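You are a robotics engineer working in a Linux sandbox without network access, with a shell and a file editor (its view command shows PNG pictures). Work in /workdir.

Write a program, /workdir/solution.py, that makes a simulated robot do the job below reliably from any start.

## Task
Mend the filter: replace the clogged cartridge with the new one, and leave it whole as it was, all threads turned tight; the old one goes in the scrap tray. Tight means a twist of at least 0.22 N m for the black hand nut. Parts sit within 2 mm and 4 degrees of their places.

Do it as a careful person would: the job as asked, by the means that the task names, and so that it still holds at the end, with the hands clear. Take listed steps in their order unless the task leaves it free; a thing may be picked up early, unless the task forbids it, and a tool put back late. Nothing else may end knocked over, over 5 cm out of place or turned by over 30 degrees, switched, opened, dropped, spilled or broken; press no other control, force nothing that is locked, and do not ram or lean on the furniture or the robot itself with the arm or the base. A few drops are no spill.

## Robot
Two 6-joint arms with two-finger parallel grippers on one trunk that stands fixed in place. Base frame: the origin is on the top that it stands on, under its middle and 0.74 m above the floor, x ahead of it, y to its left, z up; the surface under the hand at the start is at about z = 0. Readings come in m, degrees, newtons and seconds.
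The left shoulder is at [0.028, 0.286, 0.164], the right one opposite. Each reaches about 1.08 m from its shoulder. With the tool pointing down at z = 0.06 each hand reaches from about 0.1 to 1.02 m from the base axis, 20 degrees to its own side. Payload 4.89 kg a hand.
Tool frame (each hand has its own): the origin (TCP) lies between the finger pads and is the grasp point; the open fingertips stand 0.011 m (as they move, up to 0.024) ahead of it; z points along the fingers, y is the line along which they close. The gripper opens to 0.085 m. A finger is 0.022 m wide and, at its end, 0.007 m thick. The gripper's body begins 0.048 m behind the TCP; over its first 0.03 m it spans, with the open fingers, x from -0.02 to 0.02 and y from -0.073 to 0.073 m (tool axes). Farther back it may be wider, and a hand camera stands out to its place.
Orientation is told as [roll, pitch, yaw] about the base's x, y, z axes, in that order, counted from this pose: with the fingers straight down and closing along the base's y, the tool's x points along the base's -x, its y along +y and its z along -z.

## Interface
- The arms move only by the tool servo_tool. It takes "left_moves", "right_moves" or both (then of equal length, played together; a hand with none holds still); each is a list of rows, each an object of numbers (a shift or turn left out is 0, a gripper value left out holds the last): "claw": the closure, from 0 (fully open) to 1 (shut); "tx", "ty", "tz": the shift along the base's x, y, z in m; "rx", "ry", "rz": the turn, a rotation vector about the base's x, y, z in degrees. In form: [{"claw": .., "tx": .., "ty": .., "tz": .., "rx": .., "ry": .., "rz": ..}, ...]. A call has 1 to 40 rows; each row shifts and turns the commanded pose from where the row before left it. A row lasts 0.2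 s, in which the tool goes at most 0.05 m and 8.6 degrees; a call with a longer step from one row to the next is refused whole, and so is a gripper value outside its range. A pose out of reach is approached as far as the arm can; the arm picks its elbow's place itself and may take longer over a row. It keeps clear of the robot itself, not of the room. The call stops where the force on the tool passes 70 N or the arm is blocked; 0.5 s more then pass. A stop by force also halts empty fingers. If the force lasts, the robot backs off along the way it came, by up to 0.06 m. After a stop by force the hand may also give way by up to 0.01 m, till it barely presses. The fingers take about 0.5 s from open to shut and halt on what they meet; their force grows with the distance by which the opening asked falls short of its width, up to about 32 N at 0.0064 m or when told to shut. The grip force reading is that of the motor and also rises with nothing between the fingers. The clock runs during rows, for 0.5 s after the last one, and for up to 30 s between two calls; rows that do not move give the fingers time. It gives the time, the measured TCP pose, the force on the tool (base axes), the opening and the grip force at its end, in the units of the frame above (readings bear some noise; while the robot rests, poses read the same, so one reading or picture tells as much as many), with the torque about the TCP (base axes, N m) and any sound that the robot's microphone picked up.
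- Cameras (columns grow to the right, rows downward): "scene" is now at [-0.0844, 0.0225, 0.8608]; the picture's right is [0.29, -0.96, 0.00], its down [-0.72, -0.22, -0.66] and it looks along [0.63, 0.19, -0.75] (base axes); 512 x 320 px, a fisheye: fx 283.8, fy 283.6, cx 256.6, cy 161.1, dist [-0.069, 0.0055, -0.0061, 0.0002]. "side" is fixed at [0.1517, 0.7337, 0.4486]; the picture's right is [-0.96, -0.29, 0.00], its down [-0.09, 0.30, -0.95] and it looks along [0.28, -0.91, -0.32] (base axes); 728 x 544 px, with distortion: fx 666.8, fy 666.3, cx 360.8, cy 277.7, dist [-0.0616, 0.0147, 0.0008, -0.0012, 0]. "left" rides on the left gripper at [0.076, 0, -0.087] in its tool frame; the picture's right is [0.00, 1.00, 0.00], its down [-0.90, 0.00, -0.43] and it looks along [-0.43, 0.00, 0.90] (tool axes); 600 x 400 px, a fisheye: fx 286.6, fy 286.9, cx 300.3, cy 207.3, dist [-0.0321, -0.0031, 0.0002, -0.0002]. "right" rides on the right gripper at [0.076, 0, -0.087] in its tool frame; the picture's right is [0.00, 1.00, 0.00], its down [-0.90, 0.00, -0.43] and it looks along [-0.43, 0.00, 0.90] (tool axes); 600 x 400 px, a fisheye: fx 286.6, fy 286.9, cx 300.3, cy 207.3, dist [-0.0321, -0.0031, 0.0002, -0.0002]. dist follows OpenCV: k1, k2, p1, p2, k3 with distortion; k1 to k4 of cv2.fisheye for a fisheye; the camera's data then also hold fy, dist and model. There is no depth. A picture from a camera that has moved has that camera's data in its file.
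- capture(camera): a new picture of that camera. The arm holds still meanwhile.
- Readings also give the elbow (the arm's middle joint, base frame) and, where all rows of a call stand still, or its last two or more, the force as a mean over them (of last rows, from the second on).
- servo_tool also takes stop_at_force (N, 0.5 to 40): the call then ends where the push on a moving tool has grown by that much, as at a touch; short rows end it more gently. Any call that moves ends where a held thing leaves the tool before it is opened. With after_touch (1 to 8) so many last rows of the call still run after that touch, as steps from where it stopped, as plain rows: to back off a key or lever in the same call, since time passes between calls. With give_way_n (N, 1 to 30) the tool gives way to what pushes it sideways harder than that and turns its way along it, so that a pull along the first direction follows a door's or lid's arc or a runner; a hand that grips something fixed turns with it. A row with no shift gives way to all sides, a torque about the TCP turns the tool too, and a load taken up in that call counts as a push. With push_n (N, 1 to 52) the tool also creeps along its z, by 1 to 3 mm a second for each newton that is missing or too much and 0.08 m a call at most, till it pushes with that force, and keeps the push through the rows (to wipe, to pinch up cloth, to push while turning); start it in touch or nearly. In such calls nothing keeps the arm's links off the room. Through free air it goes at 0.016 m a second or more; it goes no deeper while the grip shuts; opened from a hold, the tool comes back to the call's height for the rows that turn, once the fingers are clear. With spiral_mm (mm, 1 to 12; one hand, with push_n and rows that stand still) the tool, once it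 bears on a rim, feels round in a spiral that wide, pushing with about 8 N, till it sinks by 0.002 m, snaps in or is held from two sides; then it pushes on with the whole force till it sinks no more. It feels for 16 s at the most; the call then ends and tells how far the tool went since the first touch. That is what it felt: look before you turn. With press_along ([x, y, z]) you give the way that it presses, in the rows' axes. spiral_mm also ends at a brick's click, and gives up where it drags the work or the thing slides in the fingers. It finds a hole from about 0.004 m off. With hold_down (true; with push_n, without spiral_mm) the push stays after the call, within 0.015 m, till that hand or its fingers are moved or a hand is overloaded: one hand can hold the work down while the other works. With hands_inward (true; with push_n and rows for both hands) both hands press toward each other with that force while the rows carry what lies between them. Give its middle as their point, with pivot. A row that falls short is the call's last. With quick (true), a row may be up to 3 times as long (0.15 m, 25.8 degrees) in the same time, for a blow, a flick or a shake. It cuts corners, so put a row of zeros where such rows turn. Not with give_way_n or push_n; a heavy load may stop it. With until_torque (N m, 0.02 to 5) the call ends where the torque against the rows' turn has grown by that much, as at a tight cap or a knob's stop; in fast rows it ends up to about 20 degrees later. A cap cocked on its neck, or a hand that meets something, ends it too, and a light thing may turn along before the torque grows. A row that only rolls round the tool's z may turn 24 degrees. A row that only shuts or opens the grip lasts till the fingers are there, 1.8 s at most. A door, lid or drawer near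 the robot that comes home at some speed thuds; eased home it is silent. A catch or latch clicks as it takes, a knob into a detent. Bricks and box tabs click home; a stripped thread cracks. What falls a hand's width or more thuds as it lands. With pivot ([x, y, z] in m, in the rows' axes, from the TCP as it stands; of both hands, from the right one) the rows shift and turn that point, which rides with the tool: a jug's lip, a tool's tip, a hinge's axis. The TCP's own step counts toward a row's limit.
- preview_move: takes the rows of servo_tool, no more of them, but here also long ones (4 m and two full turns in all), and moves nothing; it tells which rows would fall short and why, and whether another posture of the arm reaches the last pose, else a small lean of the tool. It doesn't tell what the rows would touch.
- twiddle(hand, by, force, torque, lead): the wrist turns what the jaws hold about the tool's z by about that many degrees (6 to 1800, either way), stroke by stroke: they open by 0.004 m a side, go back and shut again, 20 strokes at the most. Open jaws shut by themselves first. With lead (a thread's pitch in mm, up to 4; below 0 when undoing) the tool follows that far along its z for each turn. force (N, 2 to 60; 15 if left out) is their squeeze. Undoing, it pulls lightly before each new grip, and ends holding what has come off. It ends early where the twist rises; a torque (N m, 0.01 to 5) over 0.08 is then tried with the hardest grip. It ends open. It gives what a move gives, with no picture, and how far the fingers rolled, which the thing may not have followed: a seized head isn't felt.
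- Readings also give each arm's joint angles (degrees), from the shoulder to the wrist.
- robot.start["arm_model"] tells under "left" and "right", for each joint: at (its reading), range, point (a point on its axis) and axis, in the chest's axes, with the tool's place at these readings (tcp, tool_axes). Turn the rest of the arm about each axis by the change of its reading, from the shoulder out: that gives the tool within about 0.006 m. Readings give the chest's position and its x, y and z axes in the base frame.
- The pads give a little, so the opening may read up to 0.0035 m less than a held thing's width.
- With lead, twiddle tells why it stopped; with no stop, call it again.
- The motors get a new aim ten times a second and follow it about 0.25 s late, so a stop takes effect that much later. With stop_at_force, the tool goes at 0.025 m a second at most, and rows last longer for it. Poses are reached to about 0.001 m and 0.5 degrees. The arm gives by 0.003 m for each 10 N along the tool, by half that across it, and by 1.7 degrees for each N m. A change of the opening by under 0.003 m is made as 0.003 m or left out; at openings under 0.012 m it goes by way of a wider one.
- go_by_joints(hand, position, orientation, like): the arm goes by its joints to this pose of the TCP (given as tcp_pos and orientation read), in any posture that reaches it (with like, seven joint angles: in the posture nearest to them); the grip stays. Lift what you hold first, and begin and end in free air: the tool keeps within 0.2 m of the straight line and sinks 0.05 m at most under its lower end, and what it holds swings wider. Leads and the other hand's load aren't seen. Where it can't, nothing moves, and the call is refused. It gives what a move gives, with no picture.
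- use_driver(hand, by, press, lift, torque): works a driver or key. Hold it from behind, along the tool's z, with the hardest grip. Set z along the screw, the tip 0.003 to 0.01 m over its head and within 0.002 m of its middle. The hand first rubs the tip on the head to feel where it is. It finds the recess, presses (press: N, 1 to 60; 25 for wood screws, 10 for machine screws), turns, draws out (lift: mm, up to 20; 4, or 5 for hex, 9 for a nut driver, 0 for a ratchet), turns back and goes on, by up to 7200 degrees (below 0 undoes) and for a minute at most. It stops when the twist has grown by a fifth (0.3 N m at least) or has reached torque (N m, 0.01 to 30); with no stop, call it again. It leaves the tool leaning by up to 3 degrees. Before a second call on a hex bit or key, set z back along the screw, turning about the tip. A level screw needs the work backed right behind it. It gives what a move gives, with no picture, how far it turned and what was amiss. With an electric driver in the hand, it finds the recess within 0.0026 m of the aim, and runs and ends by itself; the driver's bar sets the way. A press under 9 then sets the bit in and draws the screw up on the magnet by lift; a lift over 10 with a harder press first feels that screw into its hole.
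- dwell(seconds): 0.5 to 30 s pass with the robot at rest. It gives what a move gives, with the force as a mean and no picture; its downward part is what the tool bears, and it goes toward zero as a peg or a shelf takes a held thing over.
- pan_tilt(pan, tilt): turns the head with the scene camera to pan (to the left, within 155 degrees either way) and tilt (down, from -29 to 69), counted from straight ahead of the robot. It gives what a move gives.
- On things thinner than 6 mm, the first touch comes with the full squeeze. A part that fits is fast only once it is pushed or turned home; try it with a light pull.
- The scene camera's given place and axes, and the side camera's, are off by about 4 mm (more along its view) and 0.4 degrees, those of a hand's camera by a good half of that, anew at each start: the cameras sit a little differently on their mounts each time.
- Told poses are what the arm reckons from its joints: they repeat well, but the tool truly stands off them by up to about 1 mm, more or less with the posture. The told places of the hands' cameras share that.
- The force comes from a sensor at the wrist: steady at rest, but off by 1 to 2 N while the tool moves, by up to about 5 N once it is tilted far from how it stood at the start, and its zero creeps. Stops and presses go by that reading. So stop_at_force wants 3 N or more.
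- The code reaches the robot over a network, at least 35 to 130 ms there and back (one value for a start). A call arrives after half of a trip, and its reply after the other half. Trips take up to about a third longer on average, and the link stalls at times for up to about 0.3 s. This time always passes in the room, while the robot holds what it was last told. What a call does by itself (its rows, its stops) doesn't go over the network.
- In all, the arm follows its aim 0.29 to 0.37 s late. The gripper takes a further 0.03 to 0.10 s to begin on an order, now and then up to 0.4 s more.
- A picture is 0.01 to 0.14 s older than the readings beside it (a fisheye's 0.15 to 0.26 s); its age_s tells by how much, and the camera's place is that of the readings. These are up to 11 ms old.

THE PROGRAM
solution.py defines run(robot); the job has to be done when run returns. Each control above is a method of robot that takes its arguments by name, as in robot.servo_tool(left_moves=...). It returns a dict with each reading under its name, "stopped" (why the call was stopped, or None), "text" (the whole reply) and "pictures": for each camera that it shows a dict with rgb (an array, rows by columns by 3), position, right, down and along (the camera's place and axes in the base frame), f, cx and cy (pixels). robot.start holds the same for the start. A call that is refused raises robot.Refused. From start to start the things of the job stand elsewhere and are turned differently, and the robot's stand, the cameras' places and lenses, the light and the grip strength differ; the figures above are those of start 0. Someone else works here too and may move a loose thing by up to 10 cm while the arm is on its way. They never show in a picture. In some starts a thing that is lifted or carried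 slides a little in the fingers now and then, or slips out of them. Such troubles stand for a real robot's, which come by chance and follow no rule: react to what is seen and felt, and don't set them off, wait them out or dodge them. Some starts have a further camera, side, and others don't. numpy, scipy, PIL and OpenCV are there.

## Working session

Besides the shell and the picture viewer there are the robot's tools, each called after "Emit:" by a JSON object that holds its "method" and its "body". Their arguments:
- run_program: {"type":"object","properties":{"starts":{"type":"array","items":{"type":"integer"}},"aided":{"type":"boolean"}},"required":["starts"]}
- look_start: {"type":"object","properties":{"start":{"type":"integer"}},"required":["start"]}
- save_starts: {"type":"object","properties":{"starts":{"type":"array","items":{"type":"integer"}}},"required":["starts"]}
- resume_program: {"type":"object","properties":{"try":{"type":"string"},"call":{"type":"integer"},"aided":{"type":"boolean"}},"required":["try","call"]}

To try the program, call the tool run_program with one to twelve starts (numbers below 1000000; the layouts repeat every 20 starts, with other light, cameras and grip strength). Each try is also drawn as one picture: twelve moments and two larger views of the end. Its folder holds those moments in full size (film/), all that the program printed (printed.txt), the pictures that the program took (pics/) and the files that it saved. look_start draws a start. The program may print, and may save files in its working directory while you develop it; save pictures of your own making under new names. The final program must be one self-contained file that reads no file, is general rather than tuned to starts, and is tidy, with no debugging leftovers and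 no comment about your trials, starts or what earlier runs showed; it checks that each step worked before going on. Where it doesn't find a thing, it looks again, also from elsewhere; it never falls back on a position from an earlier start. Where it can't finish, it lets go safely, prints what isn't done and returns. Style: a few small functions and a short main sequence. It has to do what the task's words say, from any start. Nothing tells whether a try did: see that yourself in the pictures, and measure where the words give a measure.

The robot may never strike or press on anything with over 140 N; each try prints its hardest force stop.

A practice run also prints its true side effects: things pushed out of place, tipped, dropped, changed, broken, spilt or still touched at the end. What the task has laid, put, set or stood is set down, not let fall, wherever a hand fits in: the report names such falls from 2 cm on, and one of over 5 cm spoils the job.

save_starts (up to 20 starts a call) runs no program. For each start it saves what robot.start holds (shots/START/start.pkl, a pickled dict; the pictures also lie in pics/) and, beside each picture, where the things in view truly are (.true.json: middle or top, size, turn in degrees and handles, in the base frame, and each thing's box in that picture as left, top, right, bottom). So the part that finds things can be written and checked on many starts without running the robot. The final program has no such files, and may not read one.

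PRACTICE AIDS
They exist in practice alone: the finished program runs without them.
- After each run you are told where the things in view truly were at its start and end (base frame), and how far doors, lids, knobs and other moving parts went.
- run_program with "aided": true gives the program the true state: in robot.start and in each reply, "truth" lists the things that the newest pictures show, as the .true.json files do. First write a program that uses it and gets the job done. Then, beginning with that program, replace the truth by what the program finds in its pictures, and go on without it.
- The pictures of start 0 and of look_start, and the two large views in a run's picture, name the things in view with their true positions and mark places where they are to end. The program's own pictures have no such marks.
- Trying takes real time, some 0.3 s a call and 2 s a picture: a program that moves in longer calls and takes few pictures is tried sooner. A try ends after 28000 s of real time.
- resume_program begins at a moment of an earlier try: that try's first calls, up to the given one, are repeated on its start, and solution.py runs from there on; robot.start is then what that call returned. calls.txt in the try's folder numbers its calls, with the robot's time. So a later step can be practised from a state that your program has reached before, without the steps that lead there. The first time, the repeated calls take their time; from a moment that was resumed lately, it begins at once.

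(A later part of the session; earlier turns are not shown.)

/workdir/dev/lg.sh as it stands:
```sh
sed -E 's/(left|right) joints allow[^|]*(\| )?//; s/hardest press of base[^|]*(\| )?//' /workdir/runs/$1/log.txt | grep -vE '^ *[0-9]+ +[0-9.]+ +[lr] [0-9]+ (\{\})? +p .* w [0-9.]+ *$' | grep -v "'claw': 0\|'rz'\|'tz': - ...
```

Emit:
{"method": "run_program", "body": {"starts": [145,149,158,143,161,162,167,168,172,174], "aided": true}}

```text
start 145: the program ran to its end; ended at 937 s after 517 calls; force stops 0; side effects: none; picture: runs/033_start145/film.png
truly, at the start (base frame, m): water filter head middle [0.332, 0.096, 0.076], turned -83.0 degrees; new cartridge middle [0.141, 0.197, 0.021], turned -12.0 degrees; clear filter bell middle [0.332, 0.096, 0.083], turned -83.0 degrees; black hand nut middle [0.332, 0.096, 0.144], turned -83.0 degrees; clogged cartridge middle [0.332, 0.096, 0.079], turned -83.0 degrees; scrap tray top [0.345, -0.083, 0.003], turned -95.0 degrees; water filter leaflet middle [0.608, 0.137, 0.133], turned -92.0 degrees; scrap tray middle [0.345, -0.083, 0.015], turned -95.0 degrees
truly, at the end (base frame, m): water filter head middle [0.332, 0.095, 0.076], turned -83.0 degrees; new cartridge middle [0.331, 0.095, 0.079], turned 108.0 degrees; clear filter bell middle [0.332, 0.095, 0.083], turned 89.0 degrees; black hand nut middle [0.332, 0.095, 0.145], turned -42.0 degrees; clogged cartridge middle [0.343, -0.081, 0.051], turned -90.0 degrees; scrap tray top [0.345, -0.083, 0.003], turned -95.0 degrees; tall coffee glass middle [0.485, -0.52, 0.066], turned -90.0 degrees; water filter leaflet middle [0.608, 0.137, 0.133], turned -92.0 degrees; glass holder middle [0.39, -0.497, 0.035], turned -90.0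 degrees
DROP nut
Setback: the nut slipped out of the fingers.
DROP bell
Setback: the bell slipped out of the fingers.
DROP clogged cartridge
Setback: the clogged cartridge slipped out of the fingers.
DROP new cartridge
Setback: the new cartridge slipped out of the fingers.
The nut took a twist of 0.32 N m.
The filter is mended.

start 149: the program ran to its end; ended at 1474 s after 788 calls; force stops 1, the hardest at 76 N; side effects: none; picture: runs/033_start149/film.png
truly, at the start (base frame, m): water filter head middle [0.244, 0.007, 0.076], turned -104.0 degrees; new cartridge middle [0.329, 0.186, 0.057], turned -146.0 degrees; clear filter bell middle [0.244, 0.007, 0.083], turned -104.0 degrees; black hand nut middle [0.244, 0.007, 0.144], turned -104.0 degrees; clogged cartridge middle [0.244, 0.007, 0.079], turned -104.0 degrees; scrap tray top [0.312, -0.2, 0.003], turned -100.0 degrees; water filter leaflet middle [0.558, 0.093, 0.133], turned -85.0 degrees; small green board middle [0.292, 0.229, 0.005], turned -88.0 degrees; tall coffee glass middle [0.435, -0.57, 0.066], turned -90.0 degrees
truly, at the end (base frame, m): 
DROP bell
Setback: the bell slipped out of the fingers.
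DROP clogged cartridge
Setback: the clogged cartridge slipped out of the fingers.
DROP new cartridge
Setback: the new cartridge slipped out of the fingers.
DROP nut
Setback: the nut slipped out of the fingers.
Setback: the nut has not yet shown that it is tight.
Setback: the nut has not yet shown that it is tight.
The nut took a twist of 0.34 N m.
The filter is mended.

start 158: the program ran to its end; ended at 1082 s after 588 calls; force stops 0; side effects: none; picture: runs/033_start158/film.png
truly, at the start (base frame, m): water filter head middle [0.144, -0.033, 0.076], turned -58.0 degrees; new cartridge middle [0.344, 0.158, 0.057], turned -109.0 degrees; clear filter bell middle [0.144, -0.033, 0.083], turned -58.0 degrees; black hand nut middle [0.144, -0.033, 0.144], turned -58.0 degrees; clogged cartridge middle [0.144, -0.033, 0.079], turned -58.0 degrees; scrap tray top [0.333, -0.239, 0.003], turned -88.0 degrees; water filter leaflet middle [0.545, 0.046, 0.133], turned -90.0 degrees; small green board middle [0.301, 0.191, 0.005], turned -106.0 degrees; scrap tray middle [0.333, -0.239, 0.015], turned -88.0 degrees
truly, at the end (base frame, m): water filter head middle [0.143, -0.032, 0.076], turned -57.0 degrees; new cartridge middle [0.143, -0.033, 0.079], turned -9.0 degrees; clear filter bell middle [0.143, -0.033, 0.083], turned 46.0 degrees; black hand nut middle [0.143, -0.032, 0.145], turned 131.0 degrees; clogged cartridge middle [0.332, -0.239, 0.051], turned -165.0 degrees; scrap tray top [0.333, -0.24, 0.003], turned -88.0 degrees
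DROP bell
Setback: the bell slipped out of the fingers.
DROP clogged cartridge
Setback: the clogged cartridge slipped out of the fingers.
DROP new cartridge
Setback: the new cartridge slipped out of the fingers.
DROP nut
Setback: the nut slipped out of the fingers.
The nut took a twist of 0.35 N m.
The filter is mended.

start 143: the program ran to its end; ended at 2179 s after 1202 calls; force stops 0; side effects: scrap tray was pushed out of place; picture: runs/033_start143/film.png
truly, at the start (base frame, m): water filter head middle [0.264, 0.037, 0.076], turned -87.0 degrees; new cartridge middle [0.32, 0.246, 0.057], turned -22.0 degrees; clear filter bell middle [0.264, 0.037, 0.083], turned -87.0 degrees; black hand nut middle [0.264, 0.037, 0.144], turned -87.0 degrees; clogged cartridge middle [0.264, 0.037, 0.079], turned -87.0 degrees; scrap tray top [0.323, -0.19, 0.003], turned -84.0 degrees; water filter leaflet middle [0.552, 0.1, 0.133], turned -93.0 degrees; scrap tray middle [0.323, -0.19, 0.015], turned -84.0 degrees
truly, at the end (base frame, m): water filter head middle [0.263, 0.039, 0.076], turned -87.0 degrees; new cartridge middle [0.263, 0.038, 0.079], turned -162.0 degrees; clear filter bell middle [0.263, 0.039, 0.083], turned -145.0 degrees; black hand nut middle [0.263, 0.039, 0.145], turned -59.0 degrees; clogged cartridge middle [0.339, -0.221, 0.047], turned 105.0 degrees; scrap tray top [0.307, -0.059, 0.024], turned 104.0 degrees; water filter leaflet middle [0.552, 0.1, 0.133], turned -93.0 degrees; tall coffee glass middle [0.435, -0.57, 0.066], turned -90.0 degrees
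DROP nut
Setback: the nut slipped out of the fingers.
DROP clogged cartridge
Setback: the clogged cartridge slipped out of the fingers.
DROP new cartridge
Setback: the new cartridge slipped out of the fingers.
DROP bell
Setback: the bell slipped out of the fingers.
Setback: the fingers missed the bell.
Setback: the bell is no longer under the hand.
Setback: the fingers missed the bell.
Setback: the right hand fell short of its aim.
Setback: the fingers missed the bell.
Setback: the fingers missed the bell.
Setback: the left hand fell short of its aim.
Setback: the bell slipped out of the fingers.
Setback: the nut has not yet shown that it is tight.
The nut took a twist of 0.33 N m.
Setback: the right hand fell short of its aim.
Setback: the right hand fell short of its aim.
Setback: there is no place for the clogged cartridge.
Setback: the right hand fell short of its aim.
Setback: the right hand fell short of its aim.
Setback: there is no place for the clogged cartridge.
Setback: there is no place for the clogged cartridge.
Setback: there is no place for the clogged cartridge.
Setback: there is no place for the clogged cartridge.
Setback: there is no place for the clogged cartridge.
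Not done: make sure that the clogged cartridge is still in the tray.

start 161: the program ran to its end; ended at 1973 s after 1092 calls; force stops 0; side effects: none; picture: runs/033_start161/film.png
truly, at the start (base frame, m): water filter head middle [0.356, -0.036, 0.076], turned -138.0 degrees; new cartridge middle [0.271, 0.211, 0.057], turned -55.0 degrees; clear filter bell middle [0.356, -0.036, 0.083], turned -138.0 degrees; black hand nut middle [0.356, -0.036, 0.144], turned -138.0 degrees; clogged cartridge middle [0.356, -0.036, 0.079], turned -138.0 degrees; scrap tray top [0.312, -0.25, 0.003], turned -110.0 degrees; water filter leaflet middle [0.568, 0.058, 0.133], turned -91.0 degrees; small green board middle [0.313, 0.219, 0.005], turned -89.0 degrees
truly, at the end (base frame, m): water filter head middle [0.356, -0.036, 0.076], turned -138.0 degrees; new cartridge middle [0.356, -0.036, 0.079], turned -84.0 degrees; clear filter bell middle [0.356, -0.036, 0.083], turned -159.0 degrees; black hand nut middle [0.356, -0.036, 0.145], turned -177.0 degrees; clogged cartridge middle [0.311, -0.25, 0.051], turned -45.0 degrees; scrap tray top [0.312, -0.251, 0.003], turned -109.0 degrees
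DROP clogged cartridge
Setback: the clogged cartridge slipped out of the fingers.
Setback: the clogged cartridge does not stand.
Setback: the clogged cartridge does not stand.
DROP new cartridge
Setback: the new cartridge slipped out of the fingers.
DROP bell
Setback: the bell slipped out of the fingers.
DROP nut
Setback: the nut slipped out of the fingers.
Setback: the nut has not yet shown that it is tight.
Setback: the nut has not yet shown that it is tight.
Setback: the nut has not yet shown that it is tight.
The nut took a twist of 0.30 N m.
The filter is mended.

start 162: the program ran to its end; ended at 1059 s after 553 calls; force stops 0; side effects: none; picture: runs/033_start162/film.png
truly, at the start (base frame, m): water filter head middle [0.236, -0.066, 0.076], turned -61.0 degrees; new cartridge middle [0.373, 0.081, 0.057], turned 47.0 degrees; clear filter bell middle [0.236, -0.066, 0.083], turned -61.0 degrees; black hand nut middle [0.236, -0.066, 0.144], turned -61.0 degrees; clogged cartridge middle [0.236, -0.066, 0.079], turned -61.0 degrees; scrap tray top [0.371, -0.302, 0.003], turned -63.0 degrees; water filter leaflet middle [0.614, 0.093, 0.133], turned -94.0 degrees; tall coffee glass middle [0.485, -0.67, 0.066], turned -90.0 degrees; scrap tray middle [0.371, -0.302, 0.015], turned -63.0 degrees; glass holder middle [0.39, -0.647, 0.035], turned -90.0 degrees; small green board middle [0.34, 0.16, 0.005], turned -90.0 degrees
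truly, at the end (base frame, m): 
DROP bell
Setback: the bell slipped out of the fingers.
DROP clogged cartridge
Setback: the clogged cartridge slipped out of the fingers.
DROP new cartridge
Setback: the new cartridge slipped out of the fingers.
Setback: the new cartridge slipped out of the fingers.
DROP nut
Setback: the nut slipped out of the fingers.
The nut took a twist of 0.32 N m.
The filter is mended.

start 167: the program ran to its end; ended at 1033 s after 553 calls; force stops 0; side effects: none; picture: runs/033_start167/film.png
truly, at the start (base frame, m): water filter head middle [0.404, 0.003, 0.076], turned -107.0 degrees; new cartridge middle [0.39, 0.173, 0.057], turned 77.0 degrees; clear filter bell middle [0.404, 0.003, 0.083], turned -107.0 degrees; black hand nut middle [0.404, 0.003, 0.144], turned -107.0 degrees; clogged cartridge middle [0.404, 0.003, 0.079], turned -107.0 degrees; scrap tray top [0.338, -0.225, 0.003], turned -74.0 degrees; water filter leaflet middle [0.619, 0.046, 0.133], turned -88.0 degrees; scrap tray middle [0.338, -0.225, 0.015], turned -74.0 degrees; small green board middle [0.346, 0.213, 0.005], turned -97.0 degrees
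truly, at the end (base frame, m): water filter head middle [0.404, 0.002, 0.076], turned -107.0 degrees; new cartridge middle [0.403, 0.001, 0.079], turned 119.0 degrees; clear filter bell middle [0.404, 0.002, 0.083], turned -163.0 degrees; black hand nut middle [0.404, 0.002, 0.145], turned -170.0 degrees; clogged cartridge middle [0.336, -0.223, 0.051], turned -94.0 degrees; scrap tray top [0.338, -0.225, 0.003], turned -74.0 degrees
DROP bell
Setback: the bell slipped out of the fingers.
Setback: the bell slipped out of the fingers.
DROP clogged cartridge
Setback: the clogged cartridge slipped out of the fingers.
Setback: the bell is no longer under the hand.
DROP nut
Setback: the nut slipped out of the fingers.
Setback: the nut has not yet shown that it is tight.
The nut took a twist of 0.34 N m.
The filter is mended.

start 168: the program ran to its end; ended at 1370 s after 727 calls; force stops 0; side effects: filter old was dropped, not set down; picture: runs/033_start168/film.png
truly, at the start (base frame, m): water filter head middle [0.411, 0.025, 0.076], turned -123.0 degrees; new cartridge middle [0.248, 0.099, 0.021], turned -4.0 degrees; clear filter bell middle [0.411, 0.025, 0.083], turned -123.0 degrees; black hand nut middle [0.411, 0.025, 0.144], turned -123.0 degrees; clogged cartridge middle [0.411, 0.025, 0.079], turned -123.0 degrees; scrap tray top [0.37, -0.205, 0.003], turned -107.0 degrees; water filter leaflet middle [0.618, 0.138, 0.133], turned -92.0 degrees; scrap tray middle [0.37, -0.205, 0.015], turned -107.0 degrees; small green board middle [0.337, 0.252, 0.005], turned -96.0 degrees
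truly, at the end (base frame, m): water filter head middle [0.411, 0.025, 0.076], turned -123.0 degrees; new cartridge middle [0.41, 0.026, 0.079], turned -20.0 degrees; clear filter bell middle [0.41, 0.025, 0.083], turned -23.0 degrees; black hand nut middle [0.411, 0.025, 0.145], turned -143.0 degrees; clogged cartridge middle [0.369, -0.202, 0.051], turned -118.0 degrees; scrap tray top [0.37, -0.205, 0.003], turned -107.0 degrees; water filter leaflet middle [0.618, 0.138, 0.133], turned -92.0 degrees; tall coffee glass middle [0.485, -0.57, 0.066], turned -90.0 degrees
DROP clogged cartridge
Setback: the clogged cartridge slipped out of the fingers.
DROP new cartridge
Setback: the new cartridge slipped out of the fingers.
Setback: the new cartridge slipped out of the fingers.
DROP bell
Setback: the bell slipped out of the fingers.
Setback: the bell slipped out of the fingers.
DROP nut
Setback: the nut slipped out of the fingers.
Setback: the nut is not on the filter.
Setback: the nut has not yet shown that it is tight.
The nut took a twist of 0.31 N m.
The filter is mended.

start 172: the program ran to its end; ended at 1195 s after 627 calls; force stops 0; side effects: none; picture: runs/033_start172/film.png
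truly, at the start (base frame, m): water filter head middle [0.35, -0.048, 0.076], turned -111.0 degrees; new cartridge middle [0.241, 0.215, 0.057], turned -167.0 degrees; clear filter bell middle [0.35, -0.048, 0.083], turned -111.0 degrees; black hand nut middle [0.35, -0.048, 0.144], turned -111.0 degrees; clogged cartridge middle [0.35, -0.048, 0.079], turned -111.0 degrees; scrap tray top [0.317, -0.247, 0.003], turned -82.0 degrees; water filter leaflet middle [0.553, 0.056, 0.133], turned -86.0 degrees; scrap tray middle [0.317, -0.247, 0.015], turned -82.0 degrees; small green board middle [0.319, 0.228, 0.005], turned -104.0 degrees
truly, at the end (base frame, m): 
DROP clogged cartridge
Setback: the clogged cartridge slipped out of the fingers.
DROP new cartridge
Setback: the new cartridge slipped out of the fingers.
DROP bell
Setback: the bell slipped out of the fingers.
DROP nut
Setback: the nut slipped out of the fingers.
Setback: the nut has not yet shown that it is tight.
Setback: the nut has not yet shown that it is tight.
The nut took a twist of 0.30 N m.
The filter is mended.

start 174: the program ran to its end; ended at 1032 s after 543 calls; force stops 0; side effects: none; picture: runs/033_start174/film.png
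truly, at the start (base frame, m): water filter head middle [0.339, -0.053, 0.076], turned -67.0 degrees; new cartridge middle [0.284, 0.135, 0.057], turned -38.0 degrees; clear filter bell middle [0.339, -0.053, 0.083], turned -67.0 degrees; black hand nut middle [0.339, -0.053, 0.144], turned -67.0 degrees; clogged cartridge middle [0.339, -0.053, 0.079], turned -67.0 degrees; scrap tray top [0.338, -0.28, 0.003], turned -76.0 degrees; water filter leaflet middle [0.606, -0.032, 0.133], turned -91.0 degrees; small green board middle [0.354, 0.156, 0.005], turned -89.0 degrees; scrap tray middle [0.338, -0.28, 0.015], turned -76.0 degrees
truly, at the end (base frame, m): water filter head middle [0.341, -0.053, 0.076], turned -66.0 degrees; new cartridge middle [0.34, -0.052, 0.079], turned -154.0 degrees; clear filter bell middle [0.34, -0.052, 0.083], turned 171.0 degrees; black hand nut middle [0.341, -0.053, 0.145], turned 76.0 degrees; clogged cartridge middle [0.337, -0.28, 0.051], turned 45.0 degrees; scrap tray top [0.338, -0.28, 0.003], turned -76.0 degrees
DROP clogged cartridge
Setback: the clogged cartridge slipped out of the fingers.
DROP new cartridge
Setback: the new cartridge slipped out of the fingers.
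Setback: the new cartridge slipped out of the fingers.
DROP bell
Setback: the bell slipped out of the fingers.
Setback: the nut has not yet shown that it is tight.
The nut took a twist of 0.32 N m.
The filter is mended.
```

```bash
cd /workdir && sh dev/lg.sh 033_start143 | awk '/DROP bell/{f=1} f' | grep -v "match bell 0\.[0-4]\|> survey\|search\|> stand_up\|> refit\|> recover\|preview" | cut -c1-170 | head -90
```

```text
 380 680.4 DROP bell [365.7 -32.1 281.9]
 381 681.3 !! Trouble('the bell slipped out of the fingers') [365.7 -32.1 281.9 0.0 0.0 134.4] 
 385 686.8 > locate bell
 391 697.2 match bell 0.50 [316.5 -90.8 55.9] ERR [22.5 -1.8 26.9] tilt 90
 391 697.2 match bell 0.51 [273.1 -89.6 58.0] ax (0, -90) ERR [-20.9 -0.6 29.0] tilt 90
 391 697.2 match bell 0.67 [291.5 -84.6 28.8] ax (-171, -2) ERR [-2.5 4.4 -0.2] tilt 90
 391 697.2 match bell 0.57 [289.3 -86.7 26.9] ax (8, 1) ERR [-4.7 2.3 -2.1] tilt 90
 391 697.2 match bell 0.56 [472.5 -54.5 29.3] ax (-111, 2) ERR [178.5 34.5 0.3] tilt 90
 394 721.7 match bell 0.85 [295.6 -91.7 31.5] ax (-175, -6) ERR [ 1.6 -2.7 2.5] tilt 90
 397 724.6 match bell 0.89 [295.2 -91.7 30.4] ax (-175, -5) ERR [ 1.2 -2.7 1.4] tilt 90
 398 724.6 > take_up bell
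 401 738.0 r 29 saf6 p [240.2 -96.3 59.2] [-0.2, 54.9, -175.4] F [0.8, -0.5, -1.7] w 0.0744 
 403 738.9 match bell 0.66 [288.2 -89.3 32.4] ax (-174, -3) ERR [-5.8 -0.3 3.4] tilt 90
 405 743.3 r 8 saf6 p [270.7 -90.8 35.2] [-0.2, 54.9, -175.4] F [0.3, -0.7, -1.7] w 0.0744 
 407 744.2 match bell 0.62 [288.6 -90.8 33.5] ax (-174, -2) ERR [-5.4 -1.8 4.5] tilt 90
 408 750.2 r 1 {'claw': 1} p [270.6 -90.8 35.2] [0.0, 55.0, -175.2] F [0.2, -0.6, -2.9] w 0.0621 
 408 750.2 !! Trouble('the fingers missed the bell') [270.6 -90.8 35.2 0.0 55.0 184.8] 
 411 754.5 > locate bell
 417 767.5 match bell 0.52 [312.8 -88.8 60.3] ERR [18.8 -1.8 31.3] tilt 90
 417 767.5 match bell 0.68 [292.4 -82.9 27.4] ax (-172, -2) ERR [-1.6 4.1 -1.6] tilt 90
 417 767.5 match bell 0.58 [ 345.9 -157.5 29.3] ax (-86, 0) ERR [ 51.9 -70.5 0.3] tilt 90
 417 767.5 match bell 0.56 [289.1 -84.0 27.1] ax (6, 0) ERR [-4.9 3.0 -1.9] tilt 90
 417 767.5 match bell 0.56 [473.5 -55.5 28.2] ax (-112, 2) ERR [179.5 31.5 -0.8] tilt 90
 420 791.7 match bell 0.87 [295.5 -88.6 29.2] ax (-176, -5) ERR [ 1.5 -1.6 0.2] tilt 90
 423 794.7 match bell 0.89 [295.3 -88.4 28.7] ax (-176, -5) ERR [ 1.3 -1.4 -0.3] tilt 90
 424 794.7 > take_up bell
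 427 806.0 r 25 saf6 p [295.0 -87.9 78.6] [0.0, 0.1, 3.6] F [0.6, -0.5, 0.2] w 0.0741 
 429 807.0 match bell 0.58 [296.9 -87.2 24.6] ax (-174, -7) ERR [ 2.9 -0.2 -4.4] tilt 90
 431 811.8 r 10 saf6 p [295.9 -87.3 28.8] [0.1, -0.3, 3.6] F [0.6, -0.7, 0.3] w 0.0741 
 433 812.7 !! Trouble('the bell is no longer under the hand') [295.9 -87.3 29.0 0.1 -0.3 3.6] 
 436 816.6 > locate bell
 442 825.8 match bell 0.52 [313.2 -87.5 59.7] ERR [19.2 -0.5 30.7] tilt 90
 442 825.8 match bell 0.50 [273.2 -84.8 58.4] ax (0, -90) ERR [-20.8 2.2 29.4] tilt 90
 442 825.8 match bell 0.68 [292.2 -83.7 27.2] ax (-176, 0) ERR [-1.8 3.3 -1.8] tilt 90
 442 825.8 match bell 0.57 [ 347.0 -157.5 28.7] ax (-87, -1) ERR [ 53.0 -70.5 -0.3] tilt 90
 442 825.8 match bell 0.56 [472.6 -54.0 29.2] ax (-111, 2) ERR [178.6 33.0 0.2] tilt 90
 445 850.5 match bell 0.86 [295.5 -88.3 28.7] ax (-176, -5) ERR [ 1.5 -1.3 -0.3] tilt 90
 448 853.4 match bell 0.90 [295.4 -88.1 28.3] ax (-176, -5) ERR [ 1.4 -1.1 -0.7] tilt 90
 449 853.4 > take_up bell
 452 864.1 r 25 saf6 p [295.4 -87.7 77.9] [-0.1, -0.1, -176.0] F [0.6, -0.5, 0.6] w 0.0741 
 454 865.0 match bell 0.59 [296.7 -88.1 29.2] ax (-174, -5) ERR [ 2.7 -1.1 0.2] tilt 90
 456 869.5 r 9 saf6 p [296.9 -88.7 34.2] [-0.1, -0.1, -176.5] F [0.7, -0.8, 0.2] w 0.0741 
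 458 870.5 match bell 0.58 [298.3 -87.9 29.3] ax (-173, -6) ERR [ 4.3 -0.9 0.3] tilt 90
 459 876.5 r 1 {'claw': 1} p [297.0 -88.7 34.5] [0.4, 0.4, -176.5] F [1.7, -0.6, 3.4] w 0.0615 
 459 876.5 !! Trouble('the fingers missed the bell') [297.0 -88.7 34.5 0.4 0.4 183.5] 
 462 880.8 > locate bell
 468 893.1 match bell 0.53 [313.6 -89.8 58.5] ERR [19.6 -2.8 29.5] tilt 90
 468 893.1 match bell 0.67 [291.2 -81.9 29.9] ax (-173, -2) ERR [-2.8 5.1 0.9] tilt 90
 468 893.1 match bell 0.52 [ 348.5 -141.0 33.3] ax (-97, 1) ERR [ 54.5 -54.0 4.3] tilt 90
 468 893.1 match bell 0.55 [ 345.3 -159.5 29.0] ax (-88, 0) ERR [ 51.3 -72.5 -0.0] tilt 90
 468 893.1 match bell 0.55 [288.5 -83.8 28.0] ax (4, 0) ERR [-5.5 3.2 -1.0] tilt 90
 471 916.6 match bell 0.85 [295.0 -88.8 29.1] ax (-177, -5) ERR [ 1.0 -1.8 0.1] tilt 90
 474 919.5 match bell 0.90 [294.6 -88.3 28.6] ax (-177, -5) ERR [ 0.6 -1.3 -0.4] tilt 90
 475 919.5 > take_up bell
 478 932.0 r 27 saf6 p [226.9 -91.4 62.7] [0.1, 45.1, -177.4] F [1.1, -0.7, -1.2] w 0.0741 
 480 933.0 match bell 0.64 [287.6 -86.5 32.7] ax (-177, -2) ERR [-6.4 0.5 3.7] tilt 90
 482 936.9 r 8 saf6 p [241.0 -88.7 47.9] [0.4, 45.2, -177.2] F [2.4, -1.0, 1.1] w 0.0741 TOUCH
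 482 936.9 !! Trouble('the right hand fell short of its aim') [241.0 -88.7 47.9 0.4 45.2 182.8] 
 485 940.5 > locate bell
 491 953.1 match bell 0.53 [314.4 -86.8 58.8] ERR [20.4 0.2 29.8] tilt 90
 491 953.1 match bell 0.70 [291.8 -83.3 27.0] ax (-175, 0) ERR [-2.2 3.7 -2.0] tilt 90
 491 953.1 match bell 0.58 [ 346.5 -158.6 29.0] ax (-87, -1) ERR [ 52.5 -71.6 -0.0] tilt 90
 491 953.1 match bell 0.55 [288.4 -83.6 27.5] ax (5, -1) ERR [-5.6 3.4 -1.5] tilt 90
 494 975.4 match bell 0.87 [295.1 -88.5 28.4] ax (-177, -5) ERR [ 1.1 -1.5 -0.6] tilt 90
 497 978.3 match bell 0.90 [294.7 -88.2 28.6] ax (-177, -5) ERR [ 0.7 -1.2 -0.4] tilt 90
 498 978.3 > take_up bell
 501 989.4 r 24 saf6 p [325.7 -86.3 78.4] [0.1, 0.2, 2.4] F [0.4, -0.7, 0.4] w 0.0741 
 503 990.3 match bell 0.65 [290.7 -85.8 31.7] ax (-176, -3) ERR [-3.3 1.2 2.7] tilt 90
 505 994.6 r 8 saf6 p [321.3 -84.0 39.8] [0.1, 0.2, 2.9] F [0.5, -0.7, 0.9] w 0.0741 
 507 995.6 match bell 0.64 [290.6 -86.3 29.5] ax (-176, -4) ERR [-3.4 0.7 0.5] tilt 90
 508 1001.6 r 1 {'claw': 1} p [321.3 -84.1 39.9] [-0.2, 0.0, 2.6] F [1.6, -0.9, 4.1] w 0.0621 
 508 1001.6 !! Trouble('the fingers missed the bell') [321.3 -84.1 39.9 -0.2 0.0 2.6] 
 511 1005.6 > locate bell
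 517 1014.6 match bell 0.52 [315.5 -92.5 54.9] ERR [22.5 -8.5 25.9] tilt 90
 517 1014.6 match bell 0.71 [291.4 -80.6 26.2] ax (-176, 0) ERR [-1.6 3.4 -2.8] tilt 90
 517 1014.6 match bell 0.60 [ 346.6 -156.9 27.3] ax (-88, -1) ERR [ 53.6 -72.9 -1.7] tilt 90
 517 1014.6 match bell 0.52 [289.2 -82.4 24.1] ax (6, 0) ERR [-3.8 1.6 -4.9] tilt 90
 517 1014.6 match bell 0.55 [472.5 -54.8 29.4] ax (-112, 1) ERR [179.5 29.2 0.4] tilt 90
 520 1036.9 match bell 0.86 [294.0 -85.8 28.5] ax (-178, -5) ERR [ 1.0 -1.8 -0.5] tilt 90
 523 1039.8 match bell 0.88 [293.9 -85.9 29.1] ax (-178, -5) ERR [ 0.9 -1.9 0.1] tilt 90
 524 1039.8 > take_up bell
 527 1050.3 r 24 saf6 p [324.6 -85.0 78.2] [0.2, 0.1, -177.7] F [1.0, -0.6, 0.5] w 0.0741 
 529 1051.2 match bell 0.71 [291.2 -83.5 24.6] ax (-176, -2) ERR [-1.8 0.5 -4.4] tilt 90
 531 1055.9 r 10 saf6 p [322.2 -82.1 32.4] [0.2, 0.0, -178.0] F [0.7, -0.5, 0.6] w 0.0741 
 533 1056.8 match bell 0.61 [291.3 -84.1 27.2] ax (-176, -1) ERR [-1.7 -0.1 -1.8] tilt 90
 534 1062.9 r 1 {'claw': 1} p [322.4 -82.3 32.5] [0.5, -0.1, -178.0] F [1.3, -0.2, 0.2] w 0.0615 
 534 1062.9 !! Trouble('the fingers missed the bell') [322.4 -82.3 32.5 0.5 -0.1 182.0] 
 537 1066.4 > locate bell
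 543 1078.9 match bell 0.50 [314.0 -86.7 56.4] ERR [21.0 -6.7 27.4] tilt 90
 543 1078.9 match bell 0.51 [270.8 -78.9 60.0] ax (0, -90) ERR [-22.2 1.1 31.0] tilt 90
```

```bash
cd /workdir && grep -n -i "70 N\|passed\|blocked\|hardest press" runs/033_start149/log.txt | cut -c1-330 | head -4; sh dev/lg.sh 033_start161 | awk '/DROP clogged/{f=1} f' | grep -v "match clogged cartridge 0\.[0-4]\|> survey\|search\|> stand_up\|> recover\|saf6\|hold" | cut -c1-170 | head -48
```

```text
910: 690 1352.3   r 8 {} {'push_n': 42} p [242.0   5.4 178.6] [0.0, 0.1, 50.0] F [0.1, -0.4, 0.5] T [0.07, 0.06, -0.03] w 0.0248 stopped in row 6 (right hand): the force on the tool passed its limit at 76 N (the readings are from after the stop); the commanded pose is now the measured one
 183 328.3 DROP clogged cartridge [ 339.6 -116.6 280.9]
 184 329.2 !! Trouble('the clogged cartridge slipped out of the fingers') [ 339.6 -116.5 280.9 0.1 -0.2 -29.7] 
 188 334.8 > scrap clogged cartridge
 188 334.8 > find_tray
 192 338.3 patch 1.122232558139535 (312.6000061035156, -250.19998168945312) [0.312, -0.251, 0.015]
 192 338.3 > locate clogged cartridge
 198 346.7 match clogged cartridge 0.94 [ 271.0 -119.6 19.2] ax (19, 2) ERR [ 0.0 0.4 -1.8] tilt 90
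 198 346.7 match clogged cartridge 0.59 [ 266.7 -107.8 20.8] ax (23, 1) ERR [-4.3 12.2 -0.2] tilt 90
 198 346.7 match clogged cartridge 0.71 [ 272.8 -118.3 29.6] ax (19, 17) ERR [1.8 1.7 8.6] tilt 90
 198 346.7 match clogged cartridge 0.84 [ 268.4 -119.5 25.9] ax (-163, 9) ERR [-2.6 0.5 4.9] tilt 90
 201 359.6 match clogged cartridge 0.96 [ 272.4 -119.4 15.7] ax (17, 3) ERR [ 1.4 0.6 -5.3] tilt 90
 201 359.6 > change_arms
 202 364.2 > drag clogged cartridge
 205 365.9 l 1 {'claw': 1.0} p [549.8 359.5 420.4] [-0.4, 0.0, 8.7] F [-0.2, -0.4, 0.4] w 0.0 
 208 379.4 l 13 saf4 p [ 279.0 -115.3 65.5] [0.4, -0.2, -30.0] F [0.1, 0.1, 2.0] w 0.0 TOUCH
 209 383.3 l 16 saf15 p [ 253.8 -130.0 64.4] [0.3, -0.2, -29.9] F [1.9, 1.6, 3.0] w 0.0 
 212 387.2 > locate clogged cartridge
 215 392.0 match clogged cartridge 0.98 [ 259.3 -131.5 17.5] ax (17, 1) ERR [-0.7 -0.5 -2.5] tilt 90
 218 394.9 match clogged cartridge 0.98 [ 259.6 -130.7 16.5] ax (17, 1) ERR [-0.4 0.3 -3.5] tilt 90
 218 394.9 > change_arms
 219 400.7 > drag clogged cartridge
 222 402.4 r 1 {'claw': 1.0} p [ 551.5 -360.1 420.0] [0.1, 0.2, -8.4] F [-0.3, 0.2, 0.4] w 0.0 
 225 414.7 r 12 saf4 p [ 268.1 -130.4 64.4] [0.4, 0.1, 29.9] F [0.4, 0.5, 0.6] w 0.0 TOUCH
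 226 418.6 r 16 saf15 p [ 238.6 -130.7 64.5] [0.3, 0.0, 29.9] F [2.7, 0.6, 5.2] w 0.0 
 229 423.0 > locate clogged cartridge
 232 426.4 match clogged cartridge 0.80 [ 239.4 -134.9 16.9] ax (15, 0) ERR [ 1.4 -3.9 -3.1] tilt 90
 235 429.2 match clogged cartridge 0.98 [ 239.1 -131.3 15.7] ax (16, 2) ERR [ 1.1 -0.3 -4.3] tilt 90
 238 432.1 match clogged cartridge 0.97 [ 239.1 -131.5 15.6] ax (16, 2) ERR [ 1.1 -0.5 -4.4] tilt 90
 238 432.1 > change_arms
 239 436.9 > drag clogged cartridge
 242 438.4 l 1 {'claw': 1.0} p [549.9 360.2 419.9] [0.1, 0.2, 9.0] F [-0.3, 0.3, 0.7] w 0.0 
 245 451.9 l 12 saf4 p [ 245.5 -127.0 64.7] [-0.2, -0.2, 29.9] F [0.4, 1.1, 1.8] w 0.0 TOUCH
 246 455.9 l 16 saf15 p [ 220.9 -141.3 64.5] [0.1, -0.1, 30.0] F [2.5, 1.6, 6.6] w 0.0 
 249 460.0 > locate clogged cartridge
 252 463.4 match clogged cartridge 0.96 [ 220.3 -142.8 17.5] ax (16, 1) ERR [ 0.3 -1.8 -2.5] tilt 90
 255 467.5 match clogged cartridge 0.96 [ 219.9 -141.8 18.2] ax (17, 0) ERR [-0.1 -0.8 -1.8] tilt 90
 255 467.5 > change_arms
 256 473.4 > drag clogged cartridge
 259 475.1 r 1 {'claw': 1.0} p [ 550.4 -360.6 420.5] [-0.2, 0.0, -9.0] F [-0.3, 0.3, 0.4] w 0.0 
 262 487.7 r 12 saf4 p [ 213.1 -145.5 64.8] [0.2, 0.1, -30.1] F [-0.1, 0.3, 0.1] w 0.0 TOUCH
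 263 491.6 r 16 saf15 p [ 238.5 -131.5 64.4] [0.1, 0.1, -30.1] F [-3.6, -1.2, 6.9] w 0.0 
 266 495.7 > locate clogged cartridge
 269 502.4 match clogged cartridge 0.99 [ 233.7 -140.6 17.3] ax (16, 0) ERR [ 0.7 -0.6 -2.7] tilt 90
 272 506.4 match clogged cartridge 0.97 [ 233.6 -140.7 18.1] ax (16, 0) ERR [ 0.6 -0.7 -1.9] tilt 90
 272 506.4 > change_arms
 273 511.1 > drag clogged cartridge
 276 512.8 l 1 {'claw': 1.0} p [550.7 358.8 420.0] [0.1, 0.1, 9.1] F [-0.2, 0.7, -0.1] w 0.0 
 279 526.5 l 12 saf4 p [ 227.1 -144.6 64.4] [-0.2, -0.1, 29.9] F [0.4, 0.5, 2.3] w 0.0 TOUCH
```

```bash
cd /workdir && sh dev/lg.sh 033_start143 | awk '$1>=543 && $1<700' | grep -v "match bell 0\.[0-4]\|> survey\|search\|> stand_up\|> refit\|> recover\|preview" | grep -v "ERR \[[ -]*[0-9]\.[0-9] " | cut -c1-190 | head -60; sed -n 900,912p runs/033_start149/log.txt | cut -c1-200
```

```text
 543 1078.9 match bell 0.50 [314.0 -86.7 56.4] ERR [21.0 -6.7 27.4] tilt 90
 543 1078.9 match bell 0.51 [270.8 -78.9 60.0] ax (0, -90) ERR [-22.2 1.1 31.0] tilt 90
 543 1078.9 match bell 0.52 [ 350.0 -154.6 29.2] ax (-93, -2) ERR [ 57.0 -74.6 0.2] tilt 90
 549 1105.2 > change_arms
 551 1110.0 > take_up bell
 554 1123.3 l 25 saf6 p [294.5 -82.3 77.0] [0.0, 0.0, -178.6] F [-1.1, -0.2, -0.7] w 0.0744 
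 558 1128.8 l 9 saf6 p [293.4 -80.0 33.9] [0.0, 0.0, -178.6] F [-0.7, -0.1, -1.0] w 0.0744 
 561 1135.8 l 1 {'claw': 1} p [293.3 -80.2 34.2] [0.2, 0.3, -178.6] F [-0.3, -0.3, 0.8] w 0.0609 
 563 1138.6 > set_down bell
 582 1155.7 l 27 saf6 p [382.3 -39.6 70.8] [0.7, -0.9, 89.9] F [0.0, -1.2, -1.3] w 0.0609 TOUCH
 582 1155.7 !! Trouble('the left hand fell short of its aim') [382.3 -39.6 70.8 0.7 -0.9 89.9] 
 585 1158.4 > set_down bell
 621 1170.2 l 27 saf6 p [377.9 -21.0 81.9] [0.4, 2.2, 59.6] F [-0.8, -0.5, 0.3] w 0.0 TOUCH
 621 1170.2 !! Trouble('the bell slipped out of the fingers') [377.9 -21.0 81.9 0.4 2.2 59.6] 
 625 1175.7 > locate bell
 631 1184.9 match bell 0.55 [474.9 -54.8 29.8] ax (-111, 2) ERR [ 95.9 -21.8 0.8] tilt 90
 631 1184.9 match bell 0.53 [ 347.0 -102.8 30.3] ax (-118, 0) ERR [-32.0 -69.8 1.3] tilt 90
 635 1210.4 > take_up bell
 639 1229.0 l 29 saf6 p [401.4 18.2 57.4] [-0.3, 54.9, 67.4] F [-1.7, 0.6, -1.2] w 0.0741 
 643 1234.6 l 10 saf6 p [386.4 -17.3 31.0] [-0.2, 54.8, 67.5] F [-1.4, 0.7, -1.7] w 0.0741 
 646 1237.6 l 1 {'claw': 1} p [386.6 -17.3 31.4] [-0.3, 54.9, 67.4] F [-1.7, 1.5, -0.1] w 0.0579 
 648 1240.5 > set_down bell
 652 1250.7 l 21 saf6 p [376.3 -41.6 97.7] [0.3, -34.7, 29.8] F [-0.1, 0.2, -0.7] w 0.0579 
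 656 1255.6 l 14 saf4 p [377.1 -43.5 75.7] [-0.3, -35.2, 30.2] F [1.0, -1.7, -0.9] w 0.0579 TOUCH
 659 1259.4 > locate bell
 663 1268.4 > take_up bell
 666 1275.5 l 14 saf6 p [381.7 -41.3 128.8] [0.2, 0.4, 179.9] F [-0.6, -0.1, -1.0] w 0.0744 
 670 1280.9 l 9 saf6 p [380.9 -41.9 83.7] [-0.1, -0.3, 179.9] F [-0.6, 0.3, -0.9] w 0.0744 
 673 1283.9 l 1 {'claw': 1} p [380.8 -41.9 83.9] [0.0, -0.3, 179.9] F [-0.7, 0.3, -1.4] w 0.0573 
 673 1283.9 > put_on bell
 673 1283.9 > over_filter
 684 1307.1 l 40 saf4 p [260.8 38.8 150.4] [-0.4, -1.4, 3.3] F [-0.8, 0.0, -2.1] w 0.0573 
 685 1309.1 l 17 saf4 p [261.0 38.8 137.9] [-0.4, -1.4, 3.3] F [-0.4, -0.1, -0.4] w 0.0573 TOUCH
 686 1314.1 l 3 {} {'push_n': 8, 'spiral_mm': 4} p [263.1 38.1 116.0] [-0.2, -1.0, 3.3] F [-1.1, 0.6, -0.5] w 0.0573 the left tool went since the first touch: [0.0021, -0.0006, -0.0221] | it
 687 1315.2 l 3 saf4 p [263.2 38.1 116.0] [-0.2, -1.1, 3.3] F [-0.7, 0.2, -0.5] w 0.0573 TOUCH
 690 1318.7 > probe bell
 690 1318.7 > touch bell
 693 1324.9 l 13 saf4 p [263.9 39.0 158.0] [0.3, 0.2, 3.3] F [-0.8, 0.6, -0.4] w 0.0261 TOUCH
 695 1327.4 > locate nut
 699 1335.0 > take_up nut
 682 1337.2    r 1 {'claw': 0.0}  p [243.3   5.9 203.0] [-0.1, 0.0, -85.6] F [0.1, -0.5, -0.3] T [0.1, 0.02, -0.02] w 0.0853 
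 682 1337.2  > tighten
 682 1337.2   > over_filter
 685 1341.5    refine label 1.00 [243.2   5.2  10.0] ax (165, 0)
 685 1341.5    refine label 1.00 [243.2   5.2  10.0] ax (165, 0)
 685 1341.5    refine label 0.05 [234.0  -8.3  10.0] ax (165, 0)
 685 1341.5    match label 1.00 [243.2   5.2  10.0] ax (165, 0)
 686 1344.3   > touch nut
 688 1347.5    r 1 {'claw': 0.7}  p [242.6   6.7 203.3] [-0.1, -0.1, 50.0] F [-0.1, -0.7, 0.0] T [0.1, 0.02, -0.01] w 0.0256 
 689 1350.5    r 12  {'stop_at_force': 4} p [242.1   5.2 178.4] [0.0, -0.1, 50.0] F [-0.2, -0.3, 1.1] T [0.05, 0.01, -0.02] w 0.0256 stopped in row 12 (right hand): the force on the tool changed by as
 690 1352.3   r 8 {} {'push_n': 42} p [242.0   5.4 178.6] [0.0, 0.1, 50.0] F [0.1, -0.4, 0.5] T [0.07, 0.06, -0.03] w 0.0248 stopped in row 6 (right hand): the force on the tool passed its limit at 76
 691 1353.3   r 1 {'rz': -2}  p [242.0   5.6 178.4] [0.0, 0.0, 47.9] F [-0.3, -0.6, 1.5] T [0.06, 0.0, -0.01] w 0.0256 
 692 1354.3   r 1 {'rz': -2}  p [242.0   5.5 178.4] [0.0, 0.0, 46.2] F [0.6, -0.5, 0.7] T [0.08, 0.1, -0.02] w 0.0256 
```

```bash
cd /workdir && cat runs/02[5-9]_*/log.txt runs/03[23]_*/log.txt | grep "{'claw': 1}" | sed -E 's/.* w ([0-9.]+).*/\1/' | awk '{printf "%.0f\n", $1*1000}' | sort -n | uniq -c | tr '\n' ';'; echo; cat runs/02[5-9]_*/log.txt runs/03[23]_*/log.txt | grep "push_n': 42" | sed -E 's/.* F \[[^,]*,[^,]*, ([-0-9.]+)\].*/\1/' | sort -n | tr '\n' ' '
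```

```text
      1 0;      2 4;     13 36;    387 37;    492 38;     65 40;     52 41;    112 42;     77 57;    123 58;      1 61;      4 62;
0.5 39.1 39.2 39.3 39.4 39.7 39.7 40.3 40.3 40.4 40.4 40.5 40.5 40.5 40.6 40.7 40.7 40.8 40.8 40.9 41.1 41.4 41.5 41.6 41.6 41.7 41.7 41.7 41.7 41.8 41.8 41.9 41.9 41.9 42.0 42.0 42.0 42.0 42.1 42.1 42.1 42.1 42.2 42.3 42.3 42.3 42.3 42.4 42.4 42.4 42.4 42.4 42.5 42.5 42.6 42.7 42.7 42.8 42.8 43.0 43.1 43.1 43.2 43.2 43.3 43.5 43.6 43.6 43.7 43.8 43.9 43.9 44.1 44.3 44.5 44.8 44.9 45.0 45.6 
```

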